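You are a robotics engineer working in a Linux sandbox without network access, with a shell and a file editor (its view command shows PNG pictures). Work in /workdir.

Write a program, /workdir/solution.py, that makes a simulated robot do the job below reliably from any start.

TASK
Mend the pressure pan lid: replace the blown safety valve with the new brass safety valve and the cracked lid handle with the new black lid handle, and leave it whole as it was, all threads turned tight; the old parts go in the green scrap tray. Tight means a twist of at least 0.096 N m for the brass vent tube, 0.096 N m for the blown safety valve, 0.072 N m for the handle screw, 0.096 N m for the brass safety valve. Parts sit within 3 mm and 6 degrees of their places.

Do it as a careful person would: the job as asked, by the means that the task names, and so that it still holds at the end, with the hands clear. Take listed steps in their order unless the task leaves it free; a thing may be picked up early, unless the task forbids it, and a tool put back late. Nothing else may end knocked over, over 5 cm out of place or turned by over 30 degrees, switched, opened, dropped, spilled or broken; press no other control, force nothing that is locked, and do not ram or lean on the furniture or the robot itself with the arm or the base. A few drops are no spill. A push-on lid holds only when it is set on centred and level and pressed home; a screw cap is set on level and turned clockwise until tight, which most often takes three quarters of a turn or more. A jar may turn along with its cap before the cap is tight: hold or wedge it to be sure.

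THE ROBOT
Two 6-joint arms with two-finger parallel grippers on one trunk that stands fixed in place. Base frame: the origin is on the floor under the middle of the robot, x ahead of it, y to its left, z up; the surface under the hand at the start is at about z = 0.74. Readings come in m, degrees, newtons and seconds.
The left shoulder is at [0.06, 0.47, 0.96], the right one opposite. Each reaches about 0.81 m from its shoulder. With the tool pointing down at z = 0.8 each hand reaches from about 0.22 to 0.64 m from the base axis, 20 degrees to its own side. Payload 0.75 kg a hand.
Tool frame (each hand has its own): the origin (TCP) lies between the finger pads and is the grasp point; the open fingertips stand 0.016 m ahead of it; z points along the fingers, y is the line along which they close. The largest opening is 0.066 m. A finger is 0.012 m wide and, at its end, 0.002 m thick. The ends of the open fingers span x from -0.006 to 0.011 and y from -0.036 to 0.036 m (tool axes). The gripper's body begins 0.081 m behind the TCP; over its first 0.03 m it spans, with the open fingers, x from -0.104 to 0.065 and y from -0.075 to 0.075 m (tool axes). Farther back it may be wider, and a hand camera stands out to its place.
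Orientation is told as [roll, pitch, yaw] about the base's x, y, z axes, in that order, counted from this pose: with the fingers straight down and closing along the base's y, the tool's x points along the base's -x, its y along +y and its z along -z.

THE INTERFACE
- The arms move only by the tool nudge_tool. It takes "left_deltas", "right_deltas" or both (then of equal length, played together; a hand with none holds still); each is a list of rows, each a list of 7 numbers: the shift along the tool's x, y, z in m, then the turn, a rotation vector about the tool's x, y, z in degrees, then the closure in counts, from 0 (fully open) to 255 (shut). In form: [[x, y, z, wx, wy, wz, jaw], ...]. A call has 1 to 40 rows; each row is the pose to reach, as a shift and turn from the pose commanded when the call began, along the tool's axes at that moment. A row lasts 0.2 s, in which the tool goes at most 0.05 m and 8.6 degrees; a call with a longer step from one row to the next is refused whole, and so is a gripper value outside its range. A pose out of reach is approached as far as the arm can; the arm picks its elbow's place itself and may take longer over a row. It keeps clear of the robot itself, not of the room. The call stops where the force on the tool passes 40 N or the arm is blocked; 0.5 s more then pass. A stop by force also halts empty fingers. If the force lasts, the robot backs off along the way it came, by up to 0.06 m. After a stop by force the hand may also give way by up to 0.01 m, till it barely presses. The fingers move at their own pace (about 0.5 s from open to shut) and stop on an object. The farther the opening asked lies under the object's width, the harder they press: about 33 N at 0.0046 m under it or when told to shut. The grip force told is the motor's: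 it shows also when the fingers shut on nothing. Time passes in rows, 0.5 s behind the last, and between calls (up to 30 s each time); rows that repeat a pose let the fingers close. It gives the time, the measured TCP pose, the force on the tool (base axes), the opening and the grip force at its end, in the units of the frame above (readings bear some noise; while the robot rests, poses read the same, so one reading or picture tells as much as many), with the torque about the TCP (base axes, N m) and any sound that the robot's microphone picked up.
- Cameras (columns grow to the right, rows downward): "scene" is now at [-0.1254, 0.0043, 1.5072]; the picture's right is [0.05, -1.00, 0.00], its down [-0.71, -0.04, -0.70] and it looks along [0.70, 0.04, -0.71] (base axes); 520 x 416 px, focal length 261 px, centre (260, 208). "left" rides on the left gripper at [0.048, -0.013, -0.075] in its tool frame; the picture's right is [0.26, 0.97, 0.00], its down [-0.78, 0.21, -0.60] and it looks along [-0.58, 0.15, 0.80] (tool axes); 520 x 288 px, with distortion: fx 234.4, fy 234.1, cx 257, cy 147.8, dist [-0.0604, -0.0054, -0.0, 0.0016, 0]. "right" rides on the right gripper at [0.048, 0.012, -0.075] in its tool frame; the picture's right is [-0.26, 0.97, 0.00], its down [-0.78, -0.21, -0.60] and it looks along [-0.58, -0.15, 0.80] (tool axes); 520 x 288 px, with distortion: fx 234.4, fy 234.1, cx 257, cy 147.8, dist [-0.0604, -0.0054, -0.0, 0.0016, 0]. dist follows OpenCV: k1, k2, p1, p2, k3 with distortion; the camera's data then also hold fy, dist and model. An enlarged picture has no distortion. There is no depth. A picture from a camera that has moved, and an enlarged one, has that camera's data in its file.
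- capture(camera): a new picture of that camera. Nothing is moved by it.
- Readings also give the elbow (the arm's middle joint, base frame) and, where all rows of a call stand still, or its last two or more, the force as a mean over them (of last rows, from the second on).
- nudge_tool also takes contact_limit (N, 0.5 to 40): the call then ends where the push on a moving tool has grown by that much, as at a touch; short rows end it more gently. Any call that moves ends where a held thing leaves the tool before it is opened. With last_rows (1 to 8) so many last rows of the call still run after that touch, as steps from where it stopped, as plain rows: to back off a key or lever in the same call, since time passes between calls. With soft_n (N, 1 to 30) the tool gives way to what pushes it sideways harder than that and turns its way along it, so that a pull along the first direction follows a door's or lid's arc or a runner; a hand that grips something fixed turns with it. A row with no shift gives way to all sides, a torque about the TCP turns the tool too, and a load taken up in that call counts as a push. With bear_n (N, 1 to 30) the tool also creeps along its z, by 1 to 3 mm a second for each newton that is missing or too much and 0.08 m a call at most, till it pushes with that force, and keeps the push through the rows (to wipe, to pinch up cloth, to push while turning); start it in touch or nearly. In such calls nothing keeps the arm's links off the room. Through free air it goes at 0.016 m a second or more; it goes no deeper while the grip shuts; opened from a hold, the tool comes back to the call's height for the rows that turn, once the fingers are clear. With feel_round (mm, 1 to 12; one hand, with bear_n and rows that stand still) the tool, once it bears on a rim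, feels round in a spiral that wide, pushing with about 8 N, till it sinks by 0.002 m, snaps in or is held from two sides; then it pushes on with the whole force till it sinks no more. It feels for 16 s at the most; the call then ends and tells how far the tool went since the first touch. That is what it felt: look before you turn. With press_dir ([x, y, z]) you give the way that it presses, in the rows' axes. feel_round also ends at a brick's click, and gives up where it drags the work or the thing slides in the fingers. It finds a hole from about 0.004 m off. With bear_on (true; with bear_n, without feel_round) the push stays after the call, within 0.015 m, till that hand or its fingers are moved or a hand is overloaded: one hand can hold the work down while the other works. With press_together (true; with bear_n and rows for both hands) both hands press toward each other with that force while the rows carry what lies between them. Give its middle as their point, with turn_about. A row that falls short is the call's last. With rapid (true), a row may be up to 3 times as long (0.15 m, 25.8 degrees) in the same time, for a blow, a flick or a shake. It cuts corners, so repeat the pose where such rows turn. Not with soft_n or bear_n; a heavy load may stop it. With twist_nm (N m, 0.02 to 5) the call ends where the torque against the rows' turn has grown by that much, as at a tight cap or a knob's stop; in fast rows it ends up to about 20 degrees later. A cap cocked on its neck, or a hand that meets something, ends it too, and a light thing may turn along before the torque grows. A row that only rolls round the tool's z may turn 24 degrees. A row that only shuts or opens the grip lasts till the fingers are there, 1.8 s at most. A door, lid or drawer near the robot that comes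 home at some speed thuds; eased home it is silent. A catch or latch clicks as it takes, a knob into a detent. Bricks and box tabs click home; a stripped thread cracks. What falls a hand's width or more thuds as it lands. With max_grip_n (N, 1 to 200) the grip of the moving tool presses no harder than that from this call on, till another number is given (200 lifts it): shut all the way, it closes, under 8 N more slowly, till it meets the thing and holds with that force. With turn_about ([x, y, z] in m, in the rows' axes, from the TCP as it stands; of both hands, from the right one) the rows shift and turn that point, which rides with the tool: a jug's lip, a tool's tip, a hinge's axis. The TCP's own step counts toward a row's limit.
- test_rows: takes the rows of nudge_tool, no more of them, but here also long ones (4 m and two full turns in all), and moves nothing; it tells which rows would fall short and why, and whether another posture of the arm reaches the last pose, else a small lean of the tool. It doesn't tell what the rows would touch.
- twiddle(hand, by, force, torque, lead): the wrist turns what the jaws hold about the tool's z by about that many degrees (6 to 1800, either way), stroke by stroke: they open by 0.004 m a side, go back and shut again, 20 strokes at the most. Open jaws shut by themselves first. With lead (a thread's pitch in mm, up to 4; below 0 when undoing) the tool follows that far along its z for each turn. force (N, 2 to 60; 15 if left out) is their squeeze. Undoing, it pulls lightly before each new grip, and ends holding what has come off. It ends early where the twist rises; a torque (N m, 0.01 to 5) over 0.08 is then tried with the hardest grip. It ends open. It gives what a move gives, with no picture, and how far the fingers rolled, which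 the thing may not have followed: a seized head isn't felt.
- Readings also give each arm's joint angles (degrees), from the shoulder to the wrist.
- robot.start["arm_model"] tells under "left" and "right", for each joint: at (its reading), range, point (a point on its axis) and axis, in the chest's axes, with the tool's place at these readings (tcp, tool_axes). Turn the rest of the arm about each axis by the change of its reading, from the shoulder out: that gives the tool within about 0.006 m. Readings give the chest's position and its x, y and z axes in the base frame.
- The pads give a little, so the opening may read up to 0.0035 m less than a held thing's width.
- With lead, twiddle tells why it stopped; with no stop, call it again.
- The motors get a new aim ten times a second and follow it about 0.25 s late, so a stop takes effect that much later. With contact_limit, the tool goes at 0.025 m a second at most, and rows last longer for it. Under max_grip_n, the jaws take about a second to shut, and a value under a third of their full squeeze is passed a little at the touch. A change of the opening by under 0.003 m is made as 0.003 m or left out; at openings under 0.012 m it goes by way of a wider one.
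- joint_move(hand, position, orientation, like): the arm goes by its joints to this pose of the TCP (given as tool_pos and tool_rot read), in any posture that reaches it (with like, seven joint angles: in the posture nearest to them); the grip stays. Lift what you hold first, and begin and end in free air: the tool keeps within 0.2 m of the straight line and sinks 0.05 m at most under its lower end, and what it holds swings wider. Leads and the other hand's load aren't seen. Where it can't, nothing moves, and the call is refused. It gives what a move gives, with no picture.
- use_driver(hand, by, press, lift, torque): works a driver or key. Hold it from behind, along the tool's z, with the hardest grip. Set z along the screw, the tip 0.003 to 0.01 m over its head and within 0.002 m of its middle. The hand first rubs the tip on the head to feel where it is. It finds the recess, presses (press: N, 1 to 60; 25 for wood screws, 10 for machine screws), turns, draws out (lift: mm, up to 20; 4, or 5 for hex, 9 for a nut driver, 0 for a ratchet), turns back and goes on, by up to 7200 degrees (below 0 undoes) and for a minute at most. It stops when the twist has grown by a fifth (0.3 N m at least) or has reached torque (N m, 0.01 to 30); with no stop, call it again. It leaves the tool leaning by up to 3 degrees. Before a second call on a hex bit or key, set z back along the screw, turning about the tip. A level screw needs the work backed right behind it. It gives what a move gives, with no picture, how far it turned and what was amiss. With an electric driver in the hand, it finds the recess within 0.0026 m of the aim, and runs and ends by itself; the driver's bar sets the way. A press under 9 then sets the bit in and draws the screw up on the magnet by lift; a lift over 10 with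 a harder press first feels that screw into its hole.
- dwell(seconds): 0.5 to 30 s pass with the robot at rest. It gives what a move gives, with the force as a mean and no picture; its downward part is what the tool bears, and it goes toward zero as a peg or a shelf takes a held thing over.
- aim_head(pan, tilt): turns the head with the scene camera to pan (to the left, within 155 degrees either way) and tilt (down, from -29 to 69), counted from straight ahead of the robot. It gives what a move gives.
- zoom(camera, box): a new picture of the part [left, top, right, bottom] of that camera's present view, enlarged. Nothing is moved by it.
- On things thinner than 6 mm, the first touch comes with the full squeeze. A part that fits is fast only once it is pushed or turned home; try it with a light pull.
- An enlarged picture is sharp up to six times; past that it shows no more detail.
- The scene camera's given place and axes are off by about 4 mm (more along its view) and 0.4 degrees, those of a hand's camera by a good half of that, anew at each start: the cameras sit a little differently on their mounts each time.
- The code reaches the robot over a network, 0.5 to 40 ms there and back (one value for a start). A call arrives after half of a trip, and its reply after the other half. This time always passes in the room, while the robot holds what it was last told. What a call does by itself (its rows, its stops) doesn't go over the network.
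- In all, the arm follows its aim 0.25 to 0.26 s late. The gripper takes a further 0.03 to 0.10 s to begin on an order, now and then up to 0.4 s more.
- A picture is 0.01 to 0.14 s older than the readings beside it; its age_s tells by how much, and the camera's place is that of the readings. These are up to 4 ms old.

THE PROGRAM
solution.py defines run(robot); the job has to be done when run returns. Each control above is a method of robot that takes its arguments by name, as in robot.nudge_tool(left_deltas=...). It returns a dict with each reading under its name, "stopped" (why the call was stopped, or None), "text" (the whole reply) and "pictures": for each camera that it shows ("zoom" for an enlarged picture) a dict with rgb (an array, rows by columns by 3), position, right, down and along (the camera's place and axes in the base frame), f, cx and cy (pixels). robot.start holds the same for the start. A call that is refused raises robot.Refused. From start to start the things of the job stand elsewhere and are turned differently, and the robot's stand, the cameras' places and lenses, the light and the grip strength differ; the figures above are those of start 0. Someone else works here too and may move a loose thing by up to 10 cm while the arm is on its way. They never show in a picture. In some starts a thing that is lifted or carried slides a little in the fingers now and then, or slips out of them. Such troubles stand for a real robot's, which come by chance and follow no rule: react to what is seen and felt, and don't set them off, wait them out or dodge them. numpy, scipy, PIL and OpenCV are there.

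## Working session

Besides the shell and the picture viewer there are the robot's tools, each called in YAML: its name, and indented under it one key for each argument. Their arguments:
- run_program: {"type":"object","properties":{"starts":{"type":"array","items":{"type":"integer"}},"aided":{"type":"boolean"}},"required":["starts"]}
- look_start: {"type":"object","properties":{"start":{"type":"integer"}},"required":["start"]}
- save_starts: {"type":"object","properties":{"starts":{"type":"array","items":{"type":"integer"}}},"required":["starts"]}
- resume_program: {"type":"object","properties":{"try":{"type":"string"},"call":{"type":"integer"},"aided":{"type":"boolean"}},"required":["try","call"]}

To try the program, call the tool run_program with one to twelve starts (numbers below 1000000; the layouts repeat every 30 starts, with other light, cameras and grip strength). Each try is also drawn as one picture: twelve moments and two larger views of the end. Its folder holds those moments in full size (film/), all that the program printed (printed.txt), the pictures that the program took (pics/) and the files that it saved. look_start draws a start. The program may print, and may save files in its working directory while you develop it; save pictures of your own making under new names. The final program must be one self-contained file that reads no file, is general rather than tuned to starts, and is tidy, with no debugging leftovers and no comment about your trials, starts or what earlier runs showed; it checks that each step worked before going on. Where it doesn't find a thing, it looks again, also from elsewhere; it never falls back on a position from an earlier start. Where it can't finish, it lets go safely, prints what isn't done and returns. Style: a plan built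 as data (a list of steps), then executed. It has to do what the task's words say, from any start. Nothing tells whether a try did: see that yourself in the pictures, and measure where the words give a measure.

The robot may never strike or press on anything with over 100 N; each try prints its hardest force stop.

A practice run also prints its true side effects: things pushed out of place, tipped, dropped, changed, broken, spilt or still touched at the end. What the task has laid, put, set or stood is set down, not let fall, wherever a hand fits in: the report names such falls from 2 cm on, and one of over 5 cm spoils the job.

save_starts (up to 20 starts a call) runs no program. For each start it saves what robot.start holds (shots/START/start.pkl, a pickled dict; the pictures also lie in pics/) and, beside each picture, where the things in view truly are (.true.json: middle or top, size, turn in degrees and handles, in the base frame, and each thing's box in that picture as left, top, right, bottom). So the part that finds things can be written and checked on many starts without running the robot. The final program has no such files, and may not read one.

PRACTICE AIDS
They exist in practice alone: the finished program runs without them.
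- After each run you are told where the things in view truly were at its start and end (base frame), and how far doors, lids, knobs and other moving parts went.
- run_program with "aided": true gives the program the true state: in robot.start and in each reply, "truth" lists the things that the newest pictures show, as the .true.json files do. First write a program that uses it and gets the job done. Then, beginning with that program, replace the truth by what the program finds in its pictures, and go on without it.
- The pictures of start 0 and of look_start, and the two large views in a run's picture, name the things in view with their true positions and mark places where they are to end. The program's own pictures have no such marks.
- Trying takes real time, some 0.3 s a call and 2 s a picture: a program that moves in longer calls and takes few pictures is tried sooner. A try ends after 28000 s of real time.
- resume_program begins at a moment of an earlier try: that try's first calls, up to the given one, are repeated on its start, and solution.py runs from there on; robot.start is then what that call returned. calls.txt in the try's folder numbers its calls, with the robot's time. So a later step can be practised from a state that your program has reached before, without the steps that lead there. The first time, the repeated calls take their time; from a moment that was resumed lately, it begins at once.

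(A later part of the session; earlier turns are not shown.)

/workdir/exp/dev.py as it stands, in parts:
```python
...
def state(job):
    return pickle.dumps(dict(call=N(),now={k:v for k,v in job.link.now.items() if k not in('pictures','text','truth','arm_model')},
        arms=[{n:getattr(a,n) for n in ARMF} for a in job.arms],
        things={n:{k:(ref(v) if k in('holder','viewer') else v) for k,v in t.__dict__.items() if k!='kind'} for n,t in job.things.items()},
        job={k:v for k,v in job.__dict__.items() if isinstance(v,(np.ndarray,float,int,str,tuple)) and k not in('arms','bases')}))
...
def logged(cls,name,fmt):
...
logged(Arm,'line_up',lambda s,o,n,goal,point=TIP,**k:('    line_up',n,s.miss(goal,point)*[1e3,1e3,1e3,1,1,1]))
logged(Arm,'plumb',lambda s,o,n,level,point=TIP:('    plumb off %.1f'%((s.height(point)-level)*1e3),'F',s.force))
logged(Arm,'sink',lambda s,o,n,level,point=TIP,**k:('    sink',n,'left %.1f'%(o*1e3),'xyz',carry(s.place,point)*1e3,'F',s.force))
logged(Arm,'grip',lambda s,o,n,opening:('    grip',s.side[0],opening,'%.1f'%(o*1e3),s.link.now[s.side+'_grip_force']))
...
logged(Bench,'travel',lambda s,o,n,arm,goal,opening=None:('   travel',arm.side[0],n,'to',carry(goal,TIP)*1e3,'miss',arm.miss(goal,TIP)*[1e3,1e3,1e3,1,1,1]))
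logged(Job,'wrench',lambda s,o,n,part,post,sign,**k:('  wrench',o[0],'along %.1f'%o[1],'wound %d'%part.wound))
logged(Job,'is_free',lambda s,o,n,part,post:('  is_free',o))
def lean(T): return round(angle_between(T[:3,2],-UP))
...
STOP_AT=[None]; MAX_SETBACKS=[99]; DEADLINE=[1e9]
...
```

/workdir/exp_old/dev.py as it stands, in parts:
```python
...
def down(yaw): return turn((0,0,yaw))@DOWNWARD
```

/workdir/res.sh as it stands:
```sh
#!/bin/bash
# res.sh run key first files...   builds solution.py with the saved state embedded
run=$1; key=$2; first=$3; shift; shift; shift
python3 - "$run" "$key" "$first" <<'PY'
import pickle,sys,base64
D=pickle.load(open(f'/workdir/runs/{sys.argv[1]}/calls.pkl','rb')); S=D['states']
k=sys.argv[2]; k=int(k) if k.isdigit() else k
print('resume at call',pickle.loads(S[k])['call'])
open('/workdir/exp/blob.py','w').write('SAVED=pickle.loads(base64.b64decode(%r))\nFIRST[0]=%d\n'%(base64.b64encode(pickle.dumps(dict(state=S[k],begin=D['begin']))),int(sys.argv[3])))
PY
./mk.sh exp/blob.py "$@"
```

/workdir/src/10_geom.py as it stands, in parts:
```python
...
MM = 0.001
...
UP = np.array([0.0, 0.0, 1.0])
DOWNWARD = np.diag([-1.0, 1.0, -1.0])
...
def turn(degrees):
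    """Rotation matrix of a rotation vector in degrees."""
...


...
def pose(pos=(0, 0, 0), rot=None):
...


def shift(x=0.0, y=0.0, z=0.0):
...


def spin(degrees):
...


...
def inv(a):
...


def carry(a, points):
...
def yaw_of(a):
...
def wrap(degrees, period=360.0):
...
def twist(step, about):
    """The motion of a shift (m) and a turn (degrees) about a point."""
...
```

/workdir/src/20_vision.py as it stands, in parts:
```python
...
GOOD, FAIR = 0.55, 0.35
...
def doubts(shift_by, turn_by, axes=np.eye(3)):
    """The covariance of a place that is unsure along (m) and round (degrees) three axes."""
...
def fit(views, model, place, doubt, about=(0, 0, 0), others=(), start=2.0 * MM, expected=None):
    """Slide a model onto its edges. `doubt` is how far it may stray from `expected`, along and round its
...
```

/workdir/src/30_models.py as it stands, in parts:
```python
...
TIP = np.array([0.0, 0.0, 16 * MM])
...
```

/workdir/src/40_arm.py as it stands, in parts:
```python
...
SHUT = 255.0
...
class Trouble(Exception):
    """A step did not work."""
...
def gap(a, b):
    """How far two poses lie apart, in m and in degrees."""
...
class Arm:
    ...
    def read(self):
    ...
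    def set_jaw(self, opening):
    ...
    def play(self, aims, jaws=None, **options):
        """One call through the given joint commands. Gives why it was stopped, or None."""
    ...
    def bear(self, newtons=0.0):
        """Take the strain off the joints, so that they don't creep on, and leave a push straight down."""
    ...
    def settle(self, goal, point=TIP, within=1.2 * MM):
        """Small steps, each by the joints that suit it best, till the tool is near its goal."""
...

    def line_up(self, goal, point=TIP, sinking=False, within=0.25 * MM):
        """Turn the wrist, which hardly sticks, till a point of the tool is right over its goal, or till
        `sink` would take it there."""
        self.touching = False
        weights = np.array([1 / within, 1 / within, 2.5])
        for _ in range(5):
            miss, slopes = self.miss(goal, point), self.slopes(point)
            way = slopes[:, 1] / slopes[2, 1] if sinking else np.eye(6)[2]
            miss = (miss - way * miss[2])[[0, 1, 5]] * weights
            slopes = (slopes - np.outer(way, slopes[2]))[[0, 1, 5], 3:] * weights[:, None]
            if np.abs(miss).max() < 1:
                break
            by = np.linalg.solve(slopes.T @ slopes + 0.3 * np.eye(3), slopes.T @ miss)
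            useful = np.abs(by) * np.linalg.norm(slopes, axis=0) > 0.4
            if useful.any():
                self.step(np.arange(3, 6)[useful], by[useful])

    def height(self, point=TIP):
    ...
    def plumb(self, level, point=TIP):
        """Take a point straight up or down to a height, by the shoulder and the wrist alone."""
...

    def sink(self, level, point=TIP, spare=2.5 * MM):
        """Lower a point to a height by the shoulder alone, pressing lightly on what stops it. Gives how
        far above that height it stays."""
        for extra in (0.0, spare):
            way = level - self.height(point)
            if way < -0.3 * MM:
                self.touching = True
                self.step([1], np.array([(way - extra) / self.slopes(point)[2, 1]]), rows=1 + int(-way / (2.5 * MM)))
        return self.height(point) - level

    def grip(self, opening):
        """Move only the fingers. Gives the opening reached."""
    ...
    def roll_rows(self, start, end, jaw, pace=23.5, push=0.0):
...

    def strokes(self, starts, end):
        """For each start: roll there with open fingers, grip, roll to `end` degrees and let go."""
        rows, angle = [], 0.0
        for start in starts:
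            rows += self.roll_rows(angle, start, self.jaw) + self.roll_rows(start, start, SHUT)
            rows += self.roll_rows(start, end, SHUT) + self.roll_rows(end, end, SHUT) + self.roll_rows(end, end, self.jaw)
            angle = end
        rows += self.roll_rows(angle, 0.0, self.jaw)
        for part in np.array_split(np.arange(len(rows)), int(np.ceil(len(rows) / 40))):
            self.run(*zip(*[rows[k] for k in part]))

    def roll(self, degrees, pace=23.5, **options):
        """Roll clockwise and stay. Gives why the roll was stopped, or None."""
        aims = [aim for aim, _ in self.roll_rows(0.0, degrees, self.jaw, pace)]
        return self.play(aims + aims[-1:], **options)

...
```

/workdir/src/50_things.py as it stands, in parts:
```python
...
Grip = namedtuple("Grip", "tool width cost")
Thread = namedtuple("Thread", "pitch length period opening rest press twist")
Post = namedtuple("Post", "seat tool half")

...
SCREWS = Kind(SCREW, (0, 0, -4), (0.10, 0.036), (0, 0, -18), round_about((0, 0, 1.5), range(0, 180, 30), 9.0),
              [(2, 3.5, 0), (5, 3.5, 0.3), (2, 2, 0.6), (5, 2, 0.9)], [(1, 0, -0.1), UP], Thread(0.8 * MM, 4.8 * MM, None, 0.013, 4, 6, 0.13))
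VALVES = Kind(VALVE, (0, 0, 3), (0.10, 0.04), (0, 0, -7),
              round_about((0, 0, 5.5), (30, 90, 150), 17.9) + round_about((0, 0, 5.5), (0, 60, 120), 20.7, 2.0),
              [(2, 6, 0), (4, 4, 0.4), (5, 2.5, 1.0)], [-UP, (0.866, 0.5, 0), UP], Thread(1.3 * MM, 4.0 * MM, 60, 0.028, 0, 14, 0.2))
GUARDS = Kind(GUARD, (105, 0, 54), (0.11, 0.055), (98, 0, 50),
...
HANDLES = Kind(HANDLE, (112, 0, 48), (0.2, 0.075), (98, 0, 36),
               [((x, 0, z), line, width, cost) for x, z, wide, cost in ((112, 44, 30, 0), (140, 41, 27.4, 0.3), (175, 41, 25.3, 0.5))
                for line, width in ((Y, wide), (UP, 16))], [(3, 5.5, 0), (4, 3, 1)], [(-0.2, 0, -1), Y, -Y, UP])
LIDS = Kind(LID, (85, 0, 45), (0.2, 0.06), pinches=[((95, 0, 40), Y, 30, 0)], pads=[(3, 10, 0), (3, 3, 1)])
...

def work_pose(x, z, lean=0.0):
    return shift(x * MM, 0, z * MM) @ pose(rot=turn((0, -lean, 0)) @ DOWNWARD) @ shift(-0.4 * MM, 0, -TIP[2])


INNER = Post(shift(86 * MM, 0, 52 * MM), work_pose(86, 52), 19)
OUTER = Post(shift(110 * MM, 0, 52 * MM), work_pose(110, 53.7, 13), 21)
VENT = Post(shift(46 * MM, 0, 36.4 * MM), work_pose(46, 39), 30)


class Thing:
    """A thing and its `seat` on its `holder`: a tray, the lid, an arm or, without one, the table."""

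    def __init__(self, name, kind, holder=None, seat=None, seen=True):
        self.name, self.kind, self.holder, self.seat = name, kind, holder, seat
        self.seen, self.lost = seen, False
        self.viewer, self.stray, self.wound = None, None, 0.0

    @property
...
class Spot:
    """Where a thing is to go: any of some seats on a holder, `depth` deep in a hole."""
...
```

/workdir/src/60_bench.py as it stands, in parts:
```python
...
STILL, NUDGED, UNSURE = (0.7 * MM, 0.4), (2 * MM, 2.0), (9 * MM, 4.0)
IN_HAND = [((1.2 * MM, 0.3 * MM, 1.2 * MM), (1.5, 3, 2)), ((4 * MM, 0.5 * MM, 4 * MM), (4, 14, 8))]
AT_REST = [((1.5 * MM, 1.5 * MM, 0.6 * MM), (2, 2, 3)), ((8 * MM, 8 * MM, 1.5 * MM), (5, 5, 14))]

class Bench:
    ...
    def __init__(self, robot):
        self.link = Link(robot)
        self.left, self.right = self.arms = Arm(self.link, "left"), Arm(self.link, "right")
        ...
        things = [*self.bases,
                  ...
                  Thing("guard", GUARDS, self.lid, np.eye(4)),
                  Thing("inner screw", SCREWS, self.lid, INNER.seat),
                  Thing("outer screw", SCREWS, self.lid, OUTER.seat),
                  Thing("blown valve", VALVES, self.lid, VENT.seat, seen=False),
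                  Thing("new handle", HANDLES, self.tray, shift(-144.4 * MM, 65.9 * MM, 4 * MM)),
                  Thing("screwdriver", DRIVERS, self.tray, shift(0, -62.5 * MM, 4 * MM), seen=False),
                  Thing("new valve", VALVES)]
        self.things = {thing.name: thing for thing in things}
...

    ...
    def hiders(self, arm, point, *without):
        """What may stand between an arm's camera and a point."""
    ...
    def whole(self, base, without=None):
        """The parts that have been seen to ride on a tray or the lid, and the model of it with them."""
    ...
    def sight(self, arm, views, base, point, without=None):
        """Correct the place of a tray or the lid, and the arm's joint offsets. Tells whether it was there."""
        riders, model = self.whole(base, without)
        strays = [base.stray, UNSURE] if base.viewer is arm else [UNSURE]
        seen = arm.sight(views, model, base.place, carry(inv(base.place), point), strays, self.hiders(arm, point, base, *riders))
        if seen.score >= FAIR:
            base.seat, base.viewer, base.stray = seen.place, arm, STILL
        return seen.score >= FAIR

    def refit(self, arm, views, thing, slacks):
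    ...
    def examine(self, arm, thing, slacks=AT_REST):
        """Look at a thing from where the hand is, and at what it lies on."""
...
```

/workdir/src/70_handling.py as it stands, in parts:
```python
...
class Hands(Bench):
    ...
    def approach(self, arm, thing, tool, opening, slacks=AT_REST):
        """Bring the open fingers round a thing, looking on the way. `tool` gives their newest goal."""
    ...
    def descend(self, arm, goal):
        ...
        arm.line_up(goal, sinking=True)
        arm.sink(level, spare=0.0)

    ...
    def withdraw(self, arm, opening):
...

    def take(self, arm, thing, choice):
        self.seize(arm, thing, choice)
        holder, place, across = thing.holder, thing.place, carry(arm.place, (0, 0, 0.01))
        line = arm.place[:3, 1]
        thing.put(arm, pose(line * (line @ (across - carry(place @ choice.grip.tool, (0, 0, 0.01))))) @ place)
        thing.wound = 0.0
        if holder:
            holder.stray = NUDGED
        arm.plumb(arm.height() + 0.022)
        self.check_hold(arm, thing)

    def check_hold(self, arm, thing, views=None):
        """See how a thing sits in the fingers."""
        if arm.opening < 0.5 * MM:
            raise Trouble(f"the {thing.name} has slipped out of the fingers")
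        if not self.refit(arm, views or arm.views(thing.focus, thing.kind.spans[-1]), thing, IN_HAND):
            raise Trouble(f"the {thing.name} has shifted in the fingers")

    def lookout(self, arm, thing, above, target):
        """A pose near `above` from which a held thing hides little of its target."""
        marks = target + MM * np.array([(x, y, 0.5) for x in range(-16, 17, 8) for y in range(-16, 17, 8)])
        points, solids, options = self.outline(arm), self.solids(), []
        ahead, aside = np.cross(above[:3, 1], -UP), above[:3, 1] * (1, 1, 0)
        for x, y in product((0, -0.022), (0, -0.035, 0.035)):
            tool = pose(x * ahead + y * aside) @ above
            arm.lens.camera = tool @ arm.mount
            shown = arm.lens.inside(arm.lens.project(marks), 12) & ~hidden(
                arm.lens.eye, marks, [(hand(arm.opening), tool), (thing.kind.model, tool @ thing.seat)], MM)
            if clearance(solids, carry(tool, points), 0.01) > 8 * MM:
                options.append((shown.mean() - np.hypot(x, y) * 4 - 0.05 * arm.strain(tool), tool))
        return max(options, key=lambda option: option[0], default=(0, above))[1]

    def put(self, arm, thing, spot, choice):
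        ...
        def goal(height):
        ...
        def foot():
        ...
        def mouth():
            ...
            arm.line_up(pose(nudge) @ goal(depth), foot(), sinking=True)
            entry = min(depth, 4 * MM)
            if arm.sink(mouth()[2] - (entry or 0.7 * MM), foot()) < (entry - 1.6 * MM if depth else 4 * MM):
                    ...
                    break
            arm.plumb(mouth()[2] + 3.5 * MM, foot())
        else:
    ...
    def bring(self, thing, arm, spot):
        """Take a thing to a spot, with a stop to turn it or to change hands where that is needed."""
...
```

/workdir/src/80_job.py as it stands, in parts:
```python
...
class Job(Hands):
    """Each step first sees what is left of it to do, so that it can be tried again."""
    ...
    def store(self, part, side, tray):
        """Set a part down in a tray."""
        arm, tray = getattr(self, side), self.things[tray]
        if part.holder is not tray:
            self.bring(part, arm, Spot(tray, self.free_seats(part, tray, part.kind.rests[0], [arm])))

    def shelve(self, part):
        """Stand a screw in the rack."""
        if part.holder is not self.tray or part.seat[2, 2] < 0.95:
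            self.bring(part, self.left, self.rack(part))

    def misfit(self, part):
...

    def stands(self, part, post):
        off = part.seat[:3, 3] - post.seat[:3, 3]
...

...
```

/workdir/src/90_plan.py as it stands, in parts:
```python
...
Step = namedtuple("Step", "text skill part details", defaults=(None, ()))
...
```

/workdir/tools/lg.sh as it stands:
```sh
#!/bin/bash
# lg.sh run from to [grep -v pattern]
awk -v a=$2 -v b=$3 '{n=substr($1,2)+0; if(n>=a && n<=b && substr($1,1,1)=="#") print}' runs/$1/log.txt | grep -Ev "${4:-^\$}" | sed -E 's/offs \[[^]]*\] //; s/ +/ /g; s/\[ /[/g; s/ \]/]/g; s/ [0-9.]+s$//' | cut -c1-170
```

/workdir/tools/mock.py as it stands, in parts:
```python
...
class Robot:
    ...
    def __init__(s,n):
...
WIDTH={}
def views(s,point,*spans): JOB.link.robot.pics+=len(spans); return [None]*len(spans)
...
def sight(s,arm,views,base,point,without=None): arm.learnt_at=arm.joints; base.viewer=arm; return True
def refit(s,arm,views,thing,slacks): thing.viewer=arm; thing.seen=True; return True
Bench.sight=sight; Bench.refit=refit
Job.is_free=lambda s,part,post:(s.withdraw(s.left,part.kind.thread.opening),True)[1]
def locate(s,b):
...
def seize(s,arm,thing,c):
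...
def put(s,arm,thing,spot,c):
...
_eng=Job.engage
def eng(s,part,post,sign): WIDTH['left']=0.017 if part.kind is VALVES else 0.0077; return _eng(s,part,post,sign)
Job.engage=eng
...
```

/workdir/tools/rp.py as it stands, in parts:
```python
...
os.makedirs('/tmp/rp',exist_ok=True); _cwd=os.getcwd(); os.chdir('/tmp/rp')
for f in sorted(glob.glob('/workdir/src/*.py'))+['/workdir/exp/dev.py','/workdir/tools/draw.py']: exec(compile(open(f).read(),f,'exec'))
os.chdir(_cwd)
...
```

View /workdir/view/a.png

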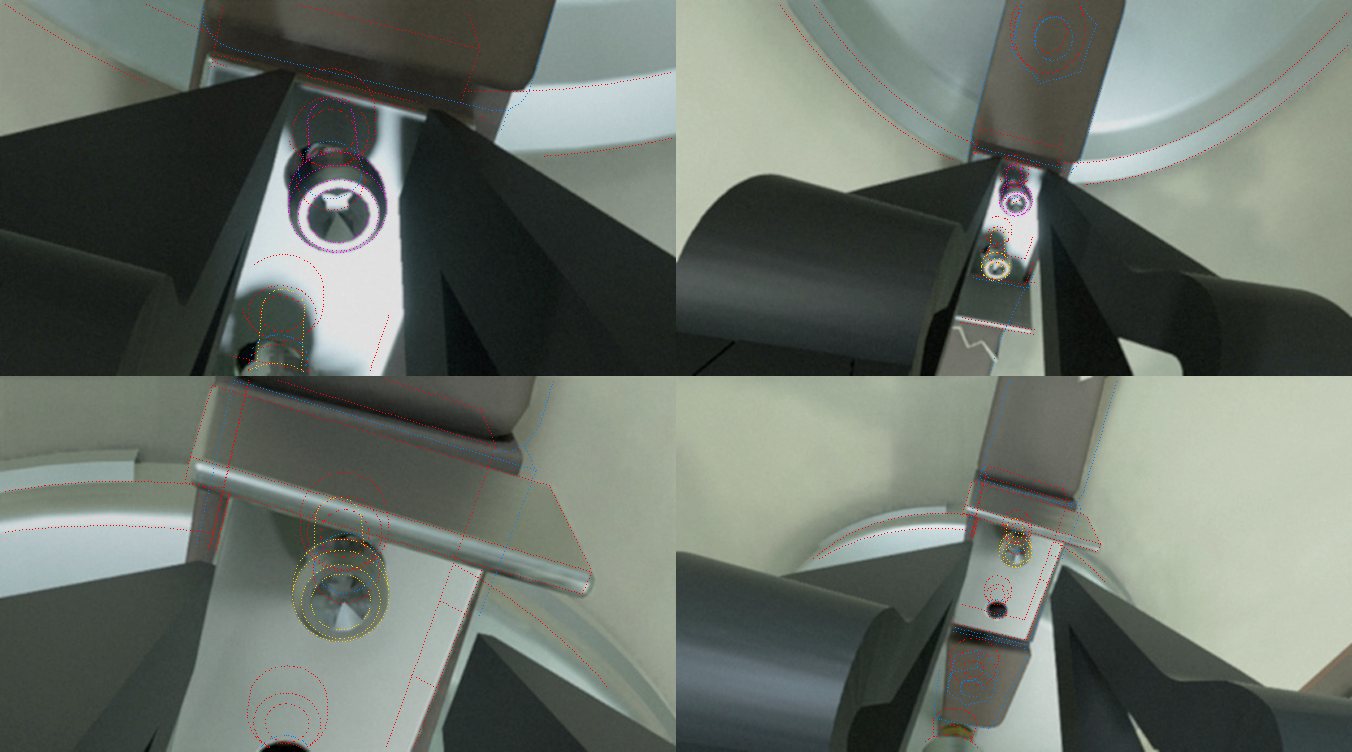

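```bash
cd /workdir && python3 - <<'E'
import re
def sub(f,a,b,n=1):
    s=open(f).read(); assert s.count(a)>=1,(f,a); open(f,'w').write(s.replace(a,b) if n==0 else s.replace(a,b,n))
T='src/50_things.py'
sub(T,'Thread = namedtuple("Thread", "pitch length period opening rest press twist")\nPost = namedtuple("Post", "seat tool half")',
 'Thread = namedtuple("Thread", "pitch length period width opening press twist")\nPost = namedtuple("Post", "seat tool half rest")')
sub(T,'Thread(0.8 * MM, 4.8 * MM, None, 0.013, 4, 6, 0.13)','Thread(0.8 * MM, 4.8 * MM, None, 9 * MM, 0.013, 6, 0.13)')
sub(T,'Thread(1.3 * MM, 4.0 * MM, 60, 0.028, 0, 14, 0.2)','Thread(1.3 * MM, 4.0 * MM, 60, 18 * MM, 0.028, 14, 0.2)')
sub(T,'''[((x, 0, z), line, width, cost) for x, z, wide, cost in ((112, 44, 30, 0), (140, 41, 27.4, 0.3), (175, 41, 25.3, 0.5))
                for line, width in ((Y, wide), (UP, 16))]''','''[((x, 0, z), line, width, cost) for x, z, cost in ((112, 44, 0), (140, 41, 0.3), (175, 41, 0.5))
                for line, width in ((Y, 30), (UP, 16))]''')
sub(T,'''def work_pose(x, z, lean=0.0):
    return shift(x * MM, 0, z * MM) @ pose(rot=turn((0, -lean, 0)) @ DOWNWARD) @ shift(-0.4 * MM, 0, -TIP[2])


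INNER = Post(shift(86 * MM, 0, 52 * MM), work_pose(86, 52), 19)
OUTER = Post(shift(110 * MM, 0, 52 * MM), work_pose(110, 53.7, 13), 21)
VENT = Post(shift(46 * MM, 0, 36.4 * MM), work_pose(46, 39), 30)
''','''def work_pose(x, z, lean=0.0):
    return shift(x * MM, 0, z * MM) @ pose(rot=turn((0, -lean, 0)) @ DOWNWARD) @ shift(0, 0, -TIP[2])


INNER = Post(shift(86 * MM, 0, 52 * MM), work_pose(87.2, 52.4), 19, 0)
OUTER = Post(shift(110 * MM, 0, 52 * MM), work_pose(110.4, 54.4, 13), 21, 4)
VENT = Post(shift(46 * MM, 0, 36.4 * MM), work_pose(46.8, 39), 30, 0)
''')
sub(T,'''    def __init__(self, name, kind, holder=None, seat=None, seen=True):
        self.name, self.kind, self.holder, self.seat = name, kind, holder, seat
        self.seen, self.lost = seen, False
        self.viewer, self.stray, self.wound = None, None, 0.0
''','''    def __init__(self, name, kind, holder=None, seat=None, post=None, seen=True):
        self.name, self.kind, self.holder, self.seat, self.post = name, kind, holder, seat, post
        self.seen, self.lost = seen, False
        self.viewer, self.stray = None, None
        self.wound = self.full if post and holder else 0.0

    @property
    def full(self):
        """The degrees that take a screw or valve from the start of its thread to its seat; `wound` counts them."""
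        return 360 * self.kind.thread.length / self.kind.thread.pitch

    @property
    def rise(self):
        return self.seat[2, 3] - self.post.seat[2, 3]
''')
B='src/60_bench.py'
sub(B,'self.lid, INNER.seat)','self.lid, INNER.seat, INNER)'); sub(B,'self.lid, OUTER.seat)','self.lid, OUTER.seat, OUTER)')
sub(B,'VENT.seat, seen=False)','VENT.seat, VENT, seen=False)'); sub(B,'Thing("new valve", VALVES)]','Thing("new valve", VALVES, post=VENT)]')
sub(B,'''        riders, model = self.whole(base, without)
        strays = [base.stray, UNSURE] if base.viewer is arm else [UNSURE]
        seen = arm.sight(views, model, base.place, carry(inv(base.place), point), strays, self.hiders(arm, point, base, *riders))
        if seen.score >= FAIR:
            base.seat, base.viewer, base.stray = seen.place, arm, STILL
        return seen.score >= FAIR
''','''        for again in (False, True):
            riders, model = self.whole(base, without)
            strays = [base.stray, UNSURE] if base.viewer is arm else [UNSURE]
            seen = arm.sight(views, model, base.place, carry(inv(base.place), point), strays, self.hiders(arm, point, base, *riders))
            if seen.score < FAIR:
                return again
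            base.seat, base.viewer, base.stray = seen.place, arm, STILL
            loose = {thing: thing.seat for thing in riders if base is self.lid and not thing.post and seen.score < 0.7 and not again}
            for thing in loose:
                self.refit(arm, views, thing, LYING_FLAT)
            if all(gap(thing.seat, seat)[0] < 0.8 * MM for thing, seat in loose.items()):
                return True
''')
sub(B,'''AT_REST = [''','''LYING_FLAT = [((1.2 * MM, 1.2 * MM, 0.03 * MM), (0.03, 0.03, 2.5))]
AT_REST = [''')
A='src/40_arm.py'
s=open(A).read(); i=s.index('    def strokes('); j=s.index('    def roll(self')
s=s[:i]+'''    def strokes(self, starts, end):
        """For each start: roll there with open fingers, grip and roll to `end`, in degrees from the present roll.
        Ends holding. Gives why it was stopped, or None."""
        rows, angle = [], None
        for start in starts:
            if angle is not None or self.opening < 0.9 * opening_for(self.jaw):
                rows += self.roll_rows(angle or 0.0, angle or 0.0, self.jaw)
            rows += self.roll_rows(angle or 0.0, start, self.jaw) + self.roll_rows(start, start, SHUT)
            rows += self.roll_rows(start, end, SHUT) + self.roll_rows(end, end, SHUT)
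            angle = end
        return self.play(*zip(*rows))

'''+s[j:]
s=s.replace('''            if angle is not None or self.opening < 0.9 * opening_for(self.jaw):
                rows += self.roll_rows(angle or 0.0, angle or 0.0, self.jaw)
            rows += self.roll_rows(angle or 0.0, start, self.jaw) + self.roll_rows(start, start, SHUT)
''','''            rows += self.roll_rows(angle, angle, self.jaw) + self.roll_rows(angle, start, self.jaw) + self.roll_rows(start, start, SHUT)
''').replace('rows, angle = [], None','rows, angle = [], 0.0')
s=s.replace('''        for extra in (0.0, spare):
            way = level - self.height(point)
            if way < -0.3 * MM:''','''        for extra in (0.0, spare):
            way = level - self.height(point)
            if way < -0.3 * MM:''').replace('def sink(self, level, point=TIP, spare=2.5 * MM):','def sink(self, level, point=TIP, spare=0.0):')
s=s.replace('''        for _ in range(5):
            miss, slopes = self.miss(goal, point), self.slopes(point)''','''        for _ in range(7):
            miss, slopes = self.miss(goal, point), self.slopes(point)''').replace('sinking=False, within=0.25 * MM','sinking=False, within=0.35 * MM')
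open(A,'w').write(s)

H='src/70_handling.py'
sub(H,'arm.sink(level, spare=0.0)','arm.sink(level)')
s=open(H).read(); i=s.index('    def take('); j=s.index('    def check_hold')
s=s[:i]+'''    def take(self, arm, thing, choice):
        self.seize(arm, thing, choice)
        holder, place, start = thing.holder, thing.place, arm.place
        line = start[:3, 1]
        thing.put(arm, pose(line * (line @ carry(start, (0, 0, 0.01)) - line @ carry(place @ choice.grip.tool, (0, 0, 0.01)))) @ place)
        if holder is self.lid:
            arm.plumb(arm.height() + 9 * MM)
            if self.lid_follows(arm, thing, start):
                arm.plumb(carry(start, TIP)[2] + MM)
                arm.bear()
                thing.put(holder, place)
                thing.wound, holder.stray = max(thing.wound, 0.0) + 200, UNSURE
                self.withdraw(arm, choice.opening)
                raise Trouble(f"the {thing.name} is not free yet")
        thing.wound = 0.0
        if holder:
            holder.stray = NUDGED
        arm.plumb(carry(start, TIP)[2] + 0.024)
        self.check_hold(arm, thing)

    def lid_follows(self, arm, thing, start):
        """Whether the lid has come up with a part that was gripped at `start`, and hangs from it."""
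        lid, point = self.lid, carry(start, TIP)
        views, (riders, model) = arm.views(point, 0.10), self.whole(lid)
        others, about = self.hiders(arm, point, lid, *riders), carry(inv(lid.place), point)
        rise = carry(arm.place, TIP) - point
        tipped = lid.place @ twist(np.r_[0, 0, 0, 0, -np.degrees(rise[2] / (about[0] + 0.098)), 0], about)
        scores = [fit(views, model, place, doubts(1.2 * MM, 1.0), about, others, 1.2 * MM).score
                  for place in (lid.place, pose(rise) @ tipped)]
        return scores[1] > max(scores[0] + 0.05, FAIR)

'''+s[j:]
i=s.index('            entry = min(depth, 4 * MM)'); j=s.index('            arm.plumb(mouth()[2] + 3.5 * MM, foot())')
s=s[:i]+'''            entry = min(depth, 3.2 * MM)
            if arm.sink(mouth()[2] - (entry or 0.7 * MM), foot()) < (entry - 1.6 * MM if depth else 4 * MM):
                if depth > entry + 2 * MM:
                    arm.plumb(mouth()[2] - depth + MM, foot())
                if not depth or arm.sink(mouth()[2] - depth, foot(), spare=MM) < max(2 * MM, depth / 3):
                    break
'''+s[j:]
open(H,'w').write(s)

J='src/80_job.py'
s=open(J).read()
s=s.replace('''        arm, tray = getattr(self, side), self.things[tray]
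        if part.holder is not tray:
''','''        arm, tray = getattr(self, side), self.things[tray]
        if part.holder is not tray:
            self.undo(part)
''').replace('''        if part.holder is not self.tray or part.seat[2, 2] < 0.95:
''','''        if part.holder is not self.tray or part.seat[2, 2] < 0.95:
            self.undo(part)
''')
i=s.index('    def stands(')
s=s[:i]+'''    def stands(self, part):
        """Whether a screw or valve is in its hole."""
        if not part.post or part.holder is not self.lid:
            return False
        length = part.kind.thread.length
        return (np.linalg.norm((part.seat - part.post.seat)[:2, 3]) < 3 * MM and part.seat[2, 2] > 0.97
                and part.rise < length + min(0.6 * (-part.kind.foot[2] - length), 3.5 * MM))

    def insert(self, part):
        """Stand a screw or valve in its hole, on the start of its thread."""
        if not self.stands(part):
            seat = shift(0, 0, part.kind.thread.length) @ part.post.seat
            self.bring(part, self.left, Spot(self.lid, [seat @ spin(heading) for heading in range(0, 360, 30)],
                                             -part.kind.foot[2] - part.kind.thread.length))
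        if not self.stands(part):
            raise Trouble(f"the {part.name} does not stand in its hole")

    # ------------------------------------------------------------ turning

    def engage(self, part, sign):
        """Have the open fingers round a screw or valve. Gives the roll at which to grip it for a stroke.
        A screw's head is so flat that the fingertips have to rest on the guard while it is near its seat."""
        arm, post, thread = self.left, part.post, part.kind.thread
        slacks = [((0.6 * MM, 0.6 * MM, 1.5 * MM), (2, 2, 13 if thread.period else 0.1))]
        wide = thread.opening + 7 * MM

        def hover():
            return np.clip(0.6 * (part.rise - (1.6 if sign > 0 else 0.7) * MM), 0, 2 * MM)

        def tool():
            return self.lid.place @ pose((part.seat - post.seat)[:3, 3] * (1, 1, 0) + hover() * UP) @ post.tool

        if gap(arm.place, tool())[0] > 8 * MM:
            self.approach(arm, part, tool, wide, slacks)
        for attempt in range(7):
            resting = not thread.period and hover() < 0.3 * MM
            if resting:
                arm.sink(carry(tool(), TIP)[2] - 1.2 * MM)
            arm.bear(post.rest if resting else 0)
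            self.examine(arm, part, slacks)
            miss = arm.miss(tool(), TIP)
            if np.linalg.norm(miss[:2]) < (1 + 0.15 * attempt) * MM and abs(miss[2]) < 1.3 * MM and abs(miss[5]) < 3:
                break
            arm.grip(wide)
            arm.plumb(carry(tool(), TIP)[2] + 3 * MM)
            arm.settle(shift(0, 0, 2.5 * MM) @ tool())
            self.descend(arm, tool())
        else:
            raise Trouble(f"the fingers do not get round the {part.name}")
        arm.set_jaw(thread.opening)
        if thread.period:
            start = -0.4 * sign * post.half
            return start + wrap(yaw_of(arm.place) - yaw_of(part.place) - start, thread.period)
        return -sign * post.half

    def wind(self, part, degrees):
        """Note that a part has been turned clockwise by so much."""
        thread = part.kind.thread
        rise = np.clip(part.rise - degrees / 360 * thread.pitch, 0, thread.length)
        part.seat = shift(0, 0, rise) @ part.post.seat @ spin(yaw_of(part.seat) - degrees)
        part.wound += degrees
        self.lid.stray = NUDGED

    def grips_it(self, part):
        return -2.6 * MM < self.left.opening - part.kind.thread.width < 3 * MM

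    def let_go(self, part):
        """Open the fingers and roll back to the middle of the stroke."""
        self.left.grip(part.kind.thread.opening)
        self.left.roll(wrap(yaw_of(self.left.place) - yaw_of(self.lid.place @ part.post.tool)))

    def spin_to(self, part, sign, goal):
        """Turn a part that runs easily till `wound` has come to a goal. The part's height keeps that count honest."""
        arm, half, thread = self.left, part.post.half, part.kind.thread
        for _ in range(int(abs(goal - part.wound) / (10 * half)) + 4):
            if sign * (goal - part.wound) <= 0:
                return
            start = self.engage(part, sign)
            seen = 360 * (thread.length + 0.3 * MM - part.rise + sign * 0.6 * MM) / thread.pitch
            if sign > 0 or seen > 0:
                part.wound = sign * min(sign * part.wound, sign * seen)
            rolled = 0.0
            for _ in range(2):
                count = int(min(np.ceil(sign * (goal - part.wound) / (2 * half)), 4 if thread.period else 5))
                starts = [start] + [-sign * half] * (count - 1)
                if count < 1 or arm.strokes([angle - rolled for angle in starts], sign * half - rolled) or not self.grips_it(part):
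                    break
                self.wind(part, sum(sign * half - angle for angle in starts))
                start, rolled = -sign * half, sign * half
            self.let_go(part)
        raise Trouble(f"the {part.name} does not turn as it should")

    def wrench(self, part, sign, **options):
        """One slow stroke with the lid pressed down. Tells whether it was stopped, and how far the lid came along."""
        arm, post, start = self.left, part.post, self.engage(part, sign)
        heading, touching = yaw_of(self.lid.place), arm.touching
        arm.roll(start)
        arm.grip(0.0)
        if not self.grips_it(part):
            self.let_go(part)
            return False, 0.0
        arm.bear(part.kind.thread.press)
        before = yaw_of(arm.place)
        stopped = arm.roll(sign * post.half - start, pace=5.0, **options)
        self.wind(part, wrap(before - yaw_of(arm.place)))
        arm.bear(post.rest if touching else 0)
        self.let_go(part)
        self.lid.stray = (2 * MM, 0.5 * post.half)
        self.examine(arm, self.lid)
        along = wrap(heading - yaw_of(self.lid.place))
        self.wind(part, -along)
        return bool(stopped), sign * along

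    def undo(self, part):
        """Unscrew a part till it stands loose in its hole."""
        if self.stands(part) and part.wound > -0.1 * part.full - 220:
            for _ in range(6):
                if part.wound > part.full - 50:
                    self.wrench(part, -1)
            self.spin_to(part, -1, -0.1 * part.full - 220)
            self.withdraw(self.left, part.kind.thread.opening)

    def run_down(self, part):
        """Screw a part in till shortly before its seat."""
        self.insert(part)
        self.spin_to(part, 1, part.full - 130)

    def tighten(self, part):
        """Turn a part till it has stopped the wrist, or taken the lid along, twice in a row."""
        firm = 0
        for _ in range(int(500 / part.post.half)):
            stopped, along = self.wrench(part, 1, twist_nm=part.kind.thread.twist)
            firm = firm + 1 if stopped or along > 8 else 0
            if firm == 2:
                part.seat = part.post.seat @ spin(yaw_of(part.seat))
                return self.withdraw(self.left, part.kind.thread.opening)
        raise Trouble(f"the {part.name} does not get tight")
'''
open(J,'w').write(s)
P='src/90_plan.py'
s=open(P).read()
s=re.sub(r', \((OUTER|INNER|VENT),\)\)',')',s)
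s=s.replace('''    Step("screw the inner screw in", Job.run_down, "inner screw"),
    Step("screw the outer screw in", Job.run_down, "outer screw"),
    Step("tighten the outer screw", Job.tighten, "outer screw"),
    Step("tighten the inner screw", Job.tighten, "inner screw"),
''','''    Step("screw the inner screw in", Job.run_down, "inner screw"),
    Step("tighten the inner screw", Job.tighten, "inner screw"),
    Step("screw the outer screw in", Job.run_down, "outer screw"),
    Step("tighten the outer screw", Job.tighten, "outer screw"),
''')
open(P,'w').write(s)
D='exp/dev.py'
s=open(D).read()
s=s.replace("logged(Job,'wrench',lambda s,o,n,part,post,sign,**k:","logged(Job,'wrench',lambda s,o,n,part,sign,**k:")
s=s.replace("logged(Job,'is_free',lambda s,o,n,part,post:('  is_free',o))","logged(Job,'lid_follows',lambda s,o,n,*a:('  follows',o,[round(x,2) for x in FITS[-2:]]))\nlogged(Job,'engage',lambda s,o,n,part,sign:('  engage',n,'rise %.1f wound %d'%(part.rise*1e3,part.wound),'tip',carry(inv(s.lid.place)@s.left.place,TIP)*1e3-part.seat[:3,3]*[1e3,1e3,0]))\nFITS=[]; _fit=fit\ndef fit(*a,**k):\n    o=_fit(*a,**k); FITS.append(o.score); return o")
s=s.replace("'F',s.force))\nlogged(Arm,'calibrate'","'F',s.force,'op %.1f T %.2f'%(s.opening*1e3,s.torque),'real',round(_time.time()-T0)))\nlogged(Arm,'calibrate'")
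s=s.replace("if k!='kind'}","if k not in('kind','post')}")
open(D,'w').write(s)
s=open('tools/mock.py').read()
s=s.replace("Job.is_free=lambda s,part,post:(s.withdraw(s.left,part.kind.thread.opening),True)[1]","Job.lid_follows=lambda *a:False")
s=s.replace("def eng(s,part,post,sign): WIDTH['left']=0.017 if part.kind is VALVES else 0.0077; return _eng(s,part,post,sign)","def eng(s,part,sign): WIDTH['left']=0.017 if part.kind is VALVES else 0.0077; return _eng(s,part,sign)")
open('tools/mock.py','w').write(s)
E
python3 tools/mock.py 5 0
```

```text
5 drag [0. 0.] 0   inners 0/0  outers 0/7  guardg 0/0  crackedh 1/18  blownv 1/1  blownv 0/0  newv 0/8  newh 1/1  guardg 0/0  outers 1/0  inners 1/0 sim 1239 cpu 14
0 drag [-50.  30.] -8   inners 0/0  outers 0/7  guardg 0/1  crackedh 1/5  blownv 3/38  newv 0/0  newh 1/1  guardg 0/0  outers 1/0  inners 1/0 sim 1238 cpu 12
```

```bash
cd /workdir && python3 - <<'E'
J='src/80_job.py'
s=open(J).read()
a='''                if count < 1 or arm.strokes([angle - rolled for angle in starts], sign * half - rolled) or not self.grips_it(part):
                    break
                self.wind(part, sum(sign * half - angle for angle in starts))
                start, rolled = -sign * half, sign * half
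'''
b='''                sound = not arm.strokes([angle - rolled for angle in starts], sign * half - rolled) and self.grips_it(part)
                if sound or sign > 0:
                    self.wind(part, sum(sign * half - angle for angle in starts))
                if not sound or sign * (goal - part.wound) <= 0:
                    break
                start, rolled = -sign * half, sign * half
'''
assert a in s
s=s.replace(a,b).replace("count = int(min(np.ceil(sign * (goal - part.wound) / (2 * half)), 4 if thread.period else 5))","count = int(np.clip(np.ceil(sign * (goal - part.wound) / (2 * half)), 1, 4 if thread.period else 5))")
open(J,'w').write(s)
E
cat > exp/opt.py <<'E'
STOP_AT[0]=None; MAX_SETBACKS[0]=3; DEADLINE[0]=4000
def extra(job):
    v=job.things['blown valve']; v.wound=v.full
E
./res.sh 024_start5 7 7 exp/truth.py exp/opt.py
```

```text
resume at call 482
```

resume_program:
  try: "024_start5"
  call: 482
  aided: true

```text
start 5: the program ran to its end; ended at 1647 s after 687 calls; force stops 1, the hardest at 40 N; side effects: none; picture: runs/027_start5/film.png
truly, at the start (base frame, m): pressure pan lid middle [0.421, 0.212, 0.76], turned -87.0 degrees; black lid handle middle [0.46, 0.572, 0.773], turned -2.0 degrees; steel hand guard middle [0.425, 0.124, 0.801], turned -87.0 degrees; brass vent tube middle [0.42, 0.224, 0.787], turned -87.0 degrees; small whistle weight middle [0.42, 0.224, 0.802], turned -87.0 degrees; brass safety valve middle [0.311, 0.43, 0.753], turned -100.0 degrees; handle screw middle [0.424, 0.138, 0.785], turned -87.0 degrees; handle screw middle [0.425, 0.114, 0.785], turned -87.0 degrees; blown safety valve middle [0.422, 0.178, 0.779], turned -87.0 degrees; cracked lid handle middle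 [0.427, 0.08, 0.769], turned -87.0 degrees; scrap tray top [0.437, -0.151, 0.744], turned -87.0 degrees; green scrap tray middle [0.437, -0.151, 0.755], turned -87.0 degrees; cross screwdriver middle [0.456, 0.445, 0.759], turned -2.0 degrees; repair tray middle [0.458, 0.507, 0.76], turned -92.0 degrees
truly, at the end (base frame, m): pressure pan lid middle [0.423, 0.208, 0.76], turned -89.0 degrees; black lid handle middle [0.426, 0.076, 0.769], turned -88.0 degrees; steel hand guard middle [0.497, 0.511, 0.755], turned -92.0 degrees; small whistle weight middle [0.423, 0.219, 0.802], turned -89.0 degrees; blown safety valve middle [0.422, -0.189, 0.753], turned 49.0 degrees; cracked lid handle middle [0.434, -0.145, 0.752], turned -176.0 degrees; scrap tray top [0.437, -0.151, 0.744], turned -87.0 degrees; green scrap tray middle [0.437, -0.151, 0.755], turned -87.0 degrees; cross screwdriver middle [0.447, 0.445, 0.759], turned -2.0 degrees; pan lid leaflet middle [0.782, 0.138, 0.873], turned -95.0 degrees; repair tray middle [0.449, 0.507, 0.76], turned -92.0 degrees
Setback in 'put the new handle on': the new handle does not sit in its place
Setback in 'put the new handle on': the new handle does not sit in its place
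Setback in 'put the new handle on': the new handle does not sit in its place
halted; real 2339
```

```bash
cd /workdir; grep -E "STEP|>>>|STOP|SOUND" runs/027_start5/log.txt | cut -c1-170; tools/lg.sh 027_start5 482 760 'settle|line_up|plumb|travel|bear|roll|sight|grip' | cut -c1-150
```

```text
#482 STEP 7 lay the cracked handle in the scrap tray t 769.9 real 1439
#544 STEP 8 undo the blown valve t 870.9 real 1540
#725 STEP 9 put the blown valve in the scrap tray t 1121.2 real 1763
#818 STEP 10 stand the new valve in its hole t 1241.7 real 1872
#859 STEP 11 screw the new valve in t 1292.0 real 1926
#890 STEP 12 tighten the new valve t 1362.4 real 1993
#919 STOPPED stopped in row 8 (left hand): the torque grew by the amount asked; the commanded pose is now the measured one
#931 STOPPED stopped in row 3 (left hand): the torque grew by the amount asked; the commanded pose is now the measured one
#938 STEP 13 put the new handle on t 1410.6 real 2050
#982 >>> Setback in 'put the new handle on': the new handle does not sit in its place
#985 STEP 13 put the new handle on t 1464.5 real 2112
#1038 >>> Setback in 'put the new handle on': the new handle does not sit in its place
#1041 STEP 13 put the new handle on t 1518.7 real 2180
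#1118 >>> Setback in 'put the new handle on': the new handle does not sit in its place
#1121 STEP 13 put the new handle on t 1601.1 real 2287
#1169 >>> halted; real 2339
#482 STEP 7 lay the cracked handle in the scrap tray t 769.9 real 1439
#486 refit l cracked handle 0.84 n534 w0 moved [-1.3 -2.6 -1.7 -1.3 0.3 0.2] on lid [-1.6 -4.1 -1.1] y0 t1 TRUE 438 81 769 y-82 t0
#493 refit r cracked handle 0.79 n581 w0 moved [-1.1 3.4 -0.7 1.7 0.4 2.9] on lid [-2.8 -5. -1.1] y3 t0 TRUE 438 81 769 y-82 t0
#493 TAKE right cracked handle cost 5.6 lean 31 open 44 tip [174.8 0. 34.7] q [46. 59. 51. 30. 54. 114.]
#497 refit r cracked handle 0.85 n371 w0 moved [-0.1 -2.2 -0.7 -2.2 1.6 -0.3] on lid [-4.2 -8.4 1.6] y2 t2 TRUE 438 81 769 y-82 t0
#501 refit r cracked handle 0.90 n366 w0 moved [1.3 -0.2 -0.8 1.8 -0.2 -0.3] on lid [-2.8 -6.7 0.2] y2 t2 TRUE 438 81 769 y-82 t0
#514 sink 1 left -0.6 xyz [436.7 49.6 768.5] F [-4.3 -5.2 1.8]
#517 follows False [0.0, 0.0]
#519 refit r cracked handle 0.94 n151 w0 moved [-0.3 0.3 1.8 -0.1 -0.4 0.3] on right [132.7 2.1 135.2] y-179 t0 TRUE 432 76 786 y-81 t1
#519 PUT right cracked handle scrap tray [129.3 5. -47.2] 180 cost 1.6 lean 18 open 45 q [47. 31. 104. -21. 32. -119.]
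#528 refit r cracked handle 0.78 n149 w0 moved [0.1 0.2 1.1 -0.1 -1. 0.1] on right [131.1 2.6 137.5] y-179 t12 TRUE 442 -151 792 y-177 t14
#539 sink 2 left 2.0 xyz [475.7 -139.6 750.4] F [-2.5 -3.7 5.9]
#544 refit r cracked handle 0.82 n316 w0 moved [-0.5 -0.2 -0.3 -1.2 -0.1 0.1] on scrap tray [129.3 5.1 -47.5] y-179 t12 TRUE 434 -145 752 y-176 t13
#544 STEP 8 undo the blown valve t 870.9 real 1540
#551 refit l blown valve 0.84 n296 w0 moved [0.2 0.1 -0.2 -0.1 0.9 -0.] on lid [46.2 0.1 36.2] y0 t0 TRUE 425 175 779 y-86 t0
#555 refit l blown valve 0.87 n303 w0 moved [-0. 0.1 0.2 -0.1 -0.1 -0.1] on lid [46.2 0.1 36.4] y0 t0 TRUE 425 175 779 y-86 t0
#565 sink 1 left -0.8 xyz [420.2 169.4 778.6] F [-6.5 5.2 0.9]
#568 refit l blown valve 0.88 n301 w0 moved [0. -0. 0.1 0. -0.1 -0.] on lid [46.2 0.1 36.5] y0 t0 TRUE 425 175 779 y-86 t0
#578 sink 1 left -0.1 xyz [420.6 168.3 779.3] F [1. -0.9 2.7]
#581 refit l blown valve 0.89 n302 w0 moved [-0. 0. 0. 0. 0. -0.1] on lid [46.2 0.1 36.5] y0 t0 TRUE 425 175 779 y-86 t0
#588 sink 2 left 0.6 xyz [421.9 168. 780.] F [-0.8 2.1 2.6]
#591 refit l blown valve 0.86 n305 w0 moved [-0.1 -0. 0.1 0.2 0. 0.1] on lid [46.1 0.1 36.5] y0 t0 TRUE 425 175 779 y-86 t0
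#596 sink 2 left 0.9 xyz [422.2 167.9 780.2] F [-2.1 2.1 2.6]
#599 refit l blown valve 0.87 n304 w0 moved [-0. 0. 0.1 -0. 0.1 0.] on lid [46.1 0.1 36.6] y0 t0 TRUE 425 175 779 y-86 t0
#599 engage 55 rise 0.2 wound 1107 tip [1.2 0.6 39.9]
#608 wrench False along -0.1 wound 1077
#611 refit l blown valve 0.90 n311 w0 moved [0.1 0.1 0.2 -0.6 0.6 -0.7] on lid [46.1 0. 36.9] y28 t0 TRUE 425 176 779 y-57 t0
#631 sink 2 left 0.1 xyz [423. 168.2 779.4] F [-3.6 2.7 1.4]
#634 refit l blown valve 0.90 n307 w0 moved [0. -0. -0.1 -0.1 0.1 0.2] on lid [46.1 0. 36.8] y29 t0 TRUE 425 176 779 y-57 t0
#645 sink 1 left -0.7 xyz [419.3 169.7 778.5] F [-4.7 4.3 1.3]
#648 refit l blown valve 0.89 n307 w0 moved [0. 0. 0.1 0.1 -0.1 -0.1] on lid [46.1 0. 36.9] y29 t0 TRUE 425 176 779 y-57 t0
#664 sink 2 left 0.3 xyz [423.2 169.5 779.5] F [-2.3 0.2 2.6]
#667 refit l blown valve 0.89 n308 w0 moved [-0. -0. -0. -0.1 0.1 0.1] on lid [46.1 0. 36.8] y29 t0 TRUE 425 176 779 y-57 t0
#678 sink 1 left -2.7 xyz [419.4 172.1 776.4] F [-4.9 4. 2.1]
#681 refit l blown valve 0.88 n309 w0 moved [0. 0. 0.1 -0. 0. -0.] on lid [46.1 0. 36.9] y29 t0 TRUE 425 176 779 y-57 t0
#690 sink 2 left -0.3 xyz [421.7 168.3 778.9] F [0. 0.2 2.]
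#693 refit l blown valve 0.90 n308 w0 moved [-0. 0. -0.1 0. 0.1 -0.] on lid [46.1 0. 36.9] y29 t1 TRUE 425 176 779 y-57 t0
#693 engage 85 rise 0.5 wound 1077 tip [1.5 0.5 38.6]
#702 wrench False along 0.0 wound 1017
#705 refit l blown valve 0.87 n341 w0 moved [0.2 0.1 -0. -0.5 0.4 -0.2] on lid [46.1 0.1 37.1] y89 t0 TRUE 426 175 779 y4 t0
#705 engage 3 rise 0.7 wound 1017 tip [1.2 0.5 39.]
#706 strokes 4 30 -30.0 xyz [424. 168.5 780.2] F [1.7 -0.3 0.5] op 16.9 T -0.07 real 1701
#707 strokes 4 60 0 xyz [424. 168.2 780.8] F [3. -3.2 -0.1] op 16.9 T -0.09 real 1711
#712 refit l blown valve 0.86 n375 w0 moved [0.3 0.1 -0.2 -0.4 0.4 -2.9] on lid [46.3 0.1 38.6] y-153 t0 TRUE 427 175 781 y121 t0
#712 engage 3 rise 2.2 wound 537 tip [0.9 -0.6 40.6]
#713 strokes 4 33 -30.0 xyz [423.5 168.2 781.5] F [0.4 -0.1 0.2] op 16.7 T 0.05 real 1726
#714 strokes 4 60 0 xyz [424.3 167.6 781.6] F [-0.6 0.1 1.2] op 16.9 T 0.01 real 1737
#719 refit l blown valve 0.89 n376 w0 moved [0.2 0.1 -0. -0.5 0.4 -1.3] on lid [46.2 0.1 40.3] y-31 t0 TRUE 428 174 782 y-117 t0
#719 engage 3 rise 3.9 wound 53 tip [0.5 -0.5 41.6]
#720 strokes 4 32 -30.0 xyz [424.9 167.2 782.6] F [0.1 0.7 -0.8] op 16.9 T -0.00 real 1751
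#721 strokes 3 60 0 xyz [424.2 167.7 782.3] F [4. -2.8 0.4] op 16.9 T -0.01 real 1759
#725 STEP 9 put the blown valve in the scrap tray t 1121.2 real 1763
#725 TAKE left blown valve cost 0.2 lean 0 open 32 tip [1. -1.7 -0.5] q [40. 36. 89. -3. 54. -78.]
#729 refit l blown valve 0.89 n373 w0 moved [0.5 -0.3 -0.3 0.3 0.2 1.2] on lid [46.5 -0.3 40.1] y31 t0 TRUE 428 174 782 y-54 t0
#734 refit l blown valve 0.89 n375 w0 moved [0.1 0. -0.1 0. 0.2 0.2] on lid [46.5 -0.3 40.1] y31 t0 TRUE 428 174 782 y-54 t0
#746 sink 2 left -1.0 xyz [425.2 164.6 778.8] F [-3.7 2.8 1.5]
#749 follows False [0.69, 0.23]
#751 refit l blown valve 0.90 n185 w0 moved [0.1 0.2 -0.1 -0.2 -0.2 0.1] on left [2.4 0.2 14.] y120 t0 TRUE 429 174 806 y-54 t0
#751 PUT left blown valve None [290. 5. 747.] 90 cost 1.0 lean 1 open 32 q [64. 48. 74. -2. 58. 92.]
#754 refit l blown valve 0.82 n185 w0 moved [-0. 0.1 0.1 -0. -0. -0.1] on left [2.4 0.2 14.] y119 t0 TRUE 277 41 782 y92 t1
```

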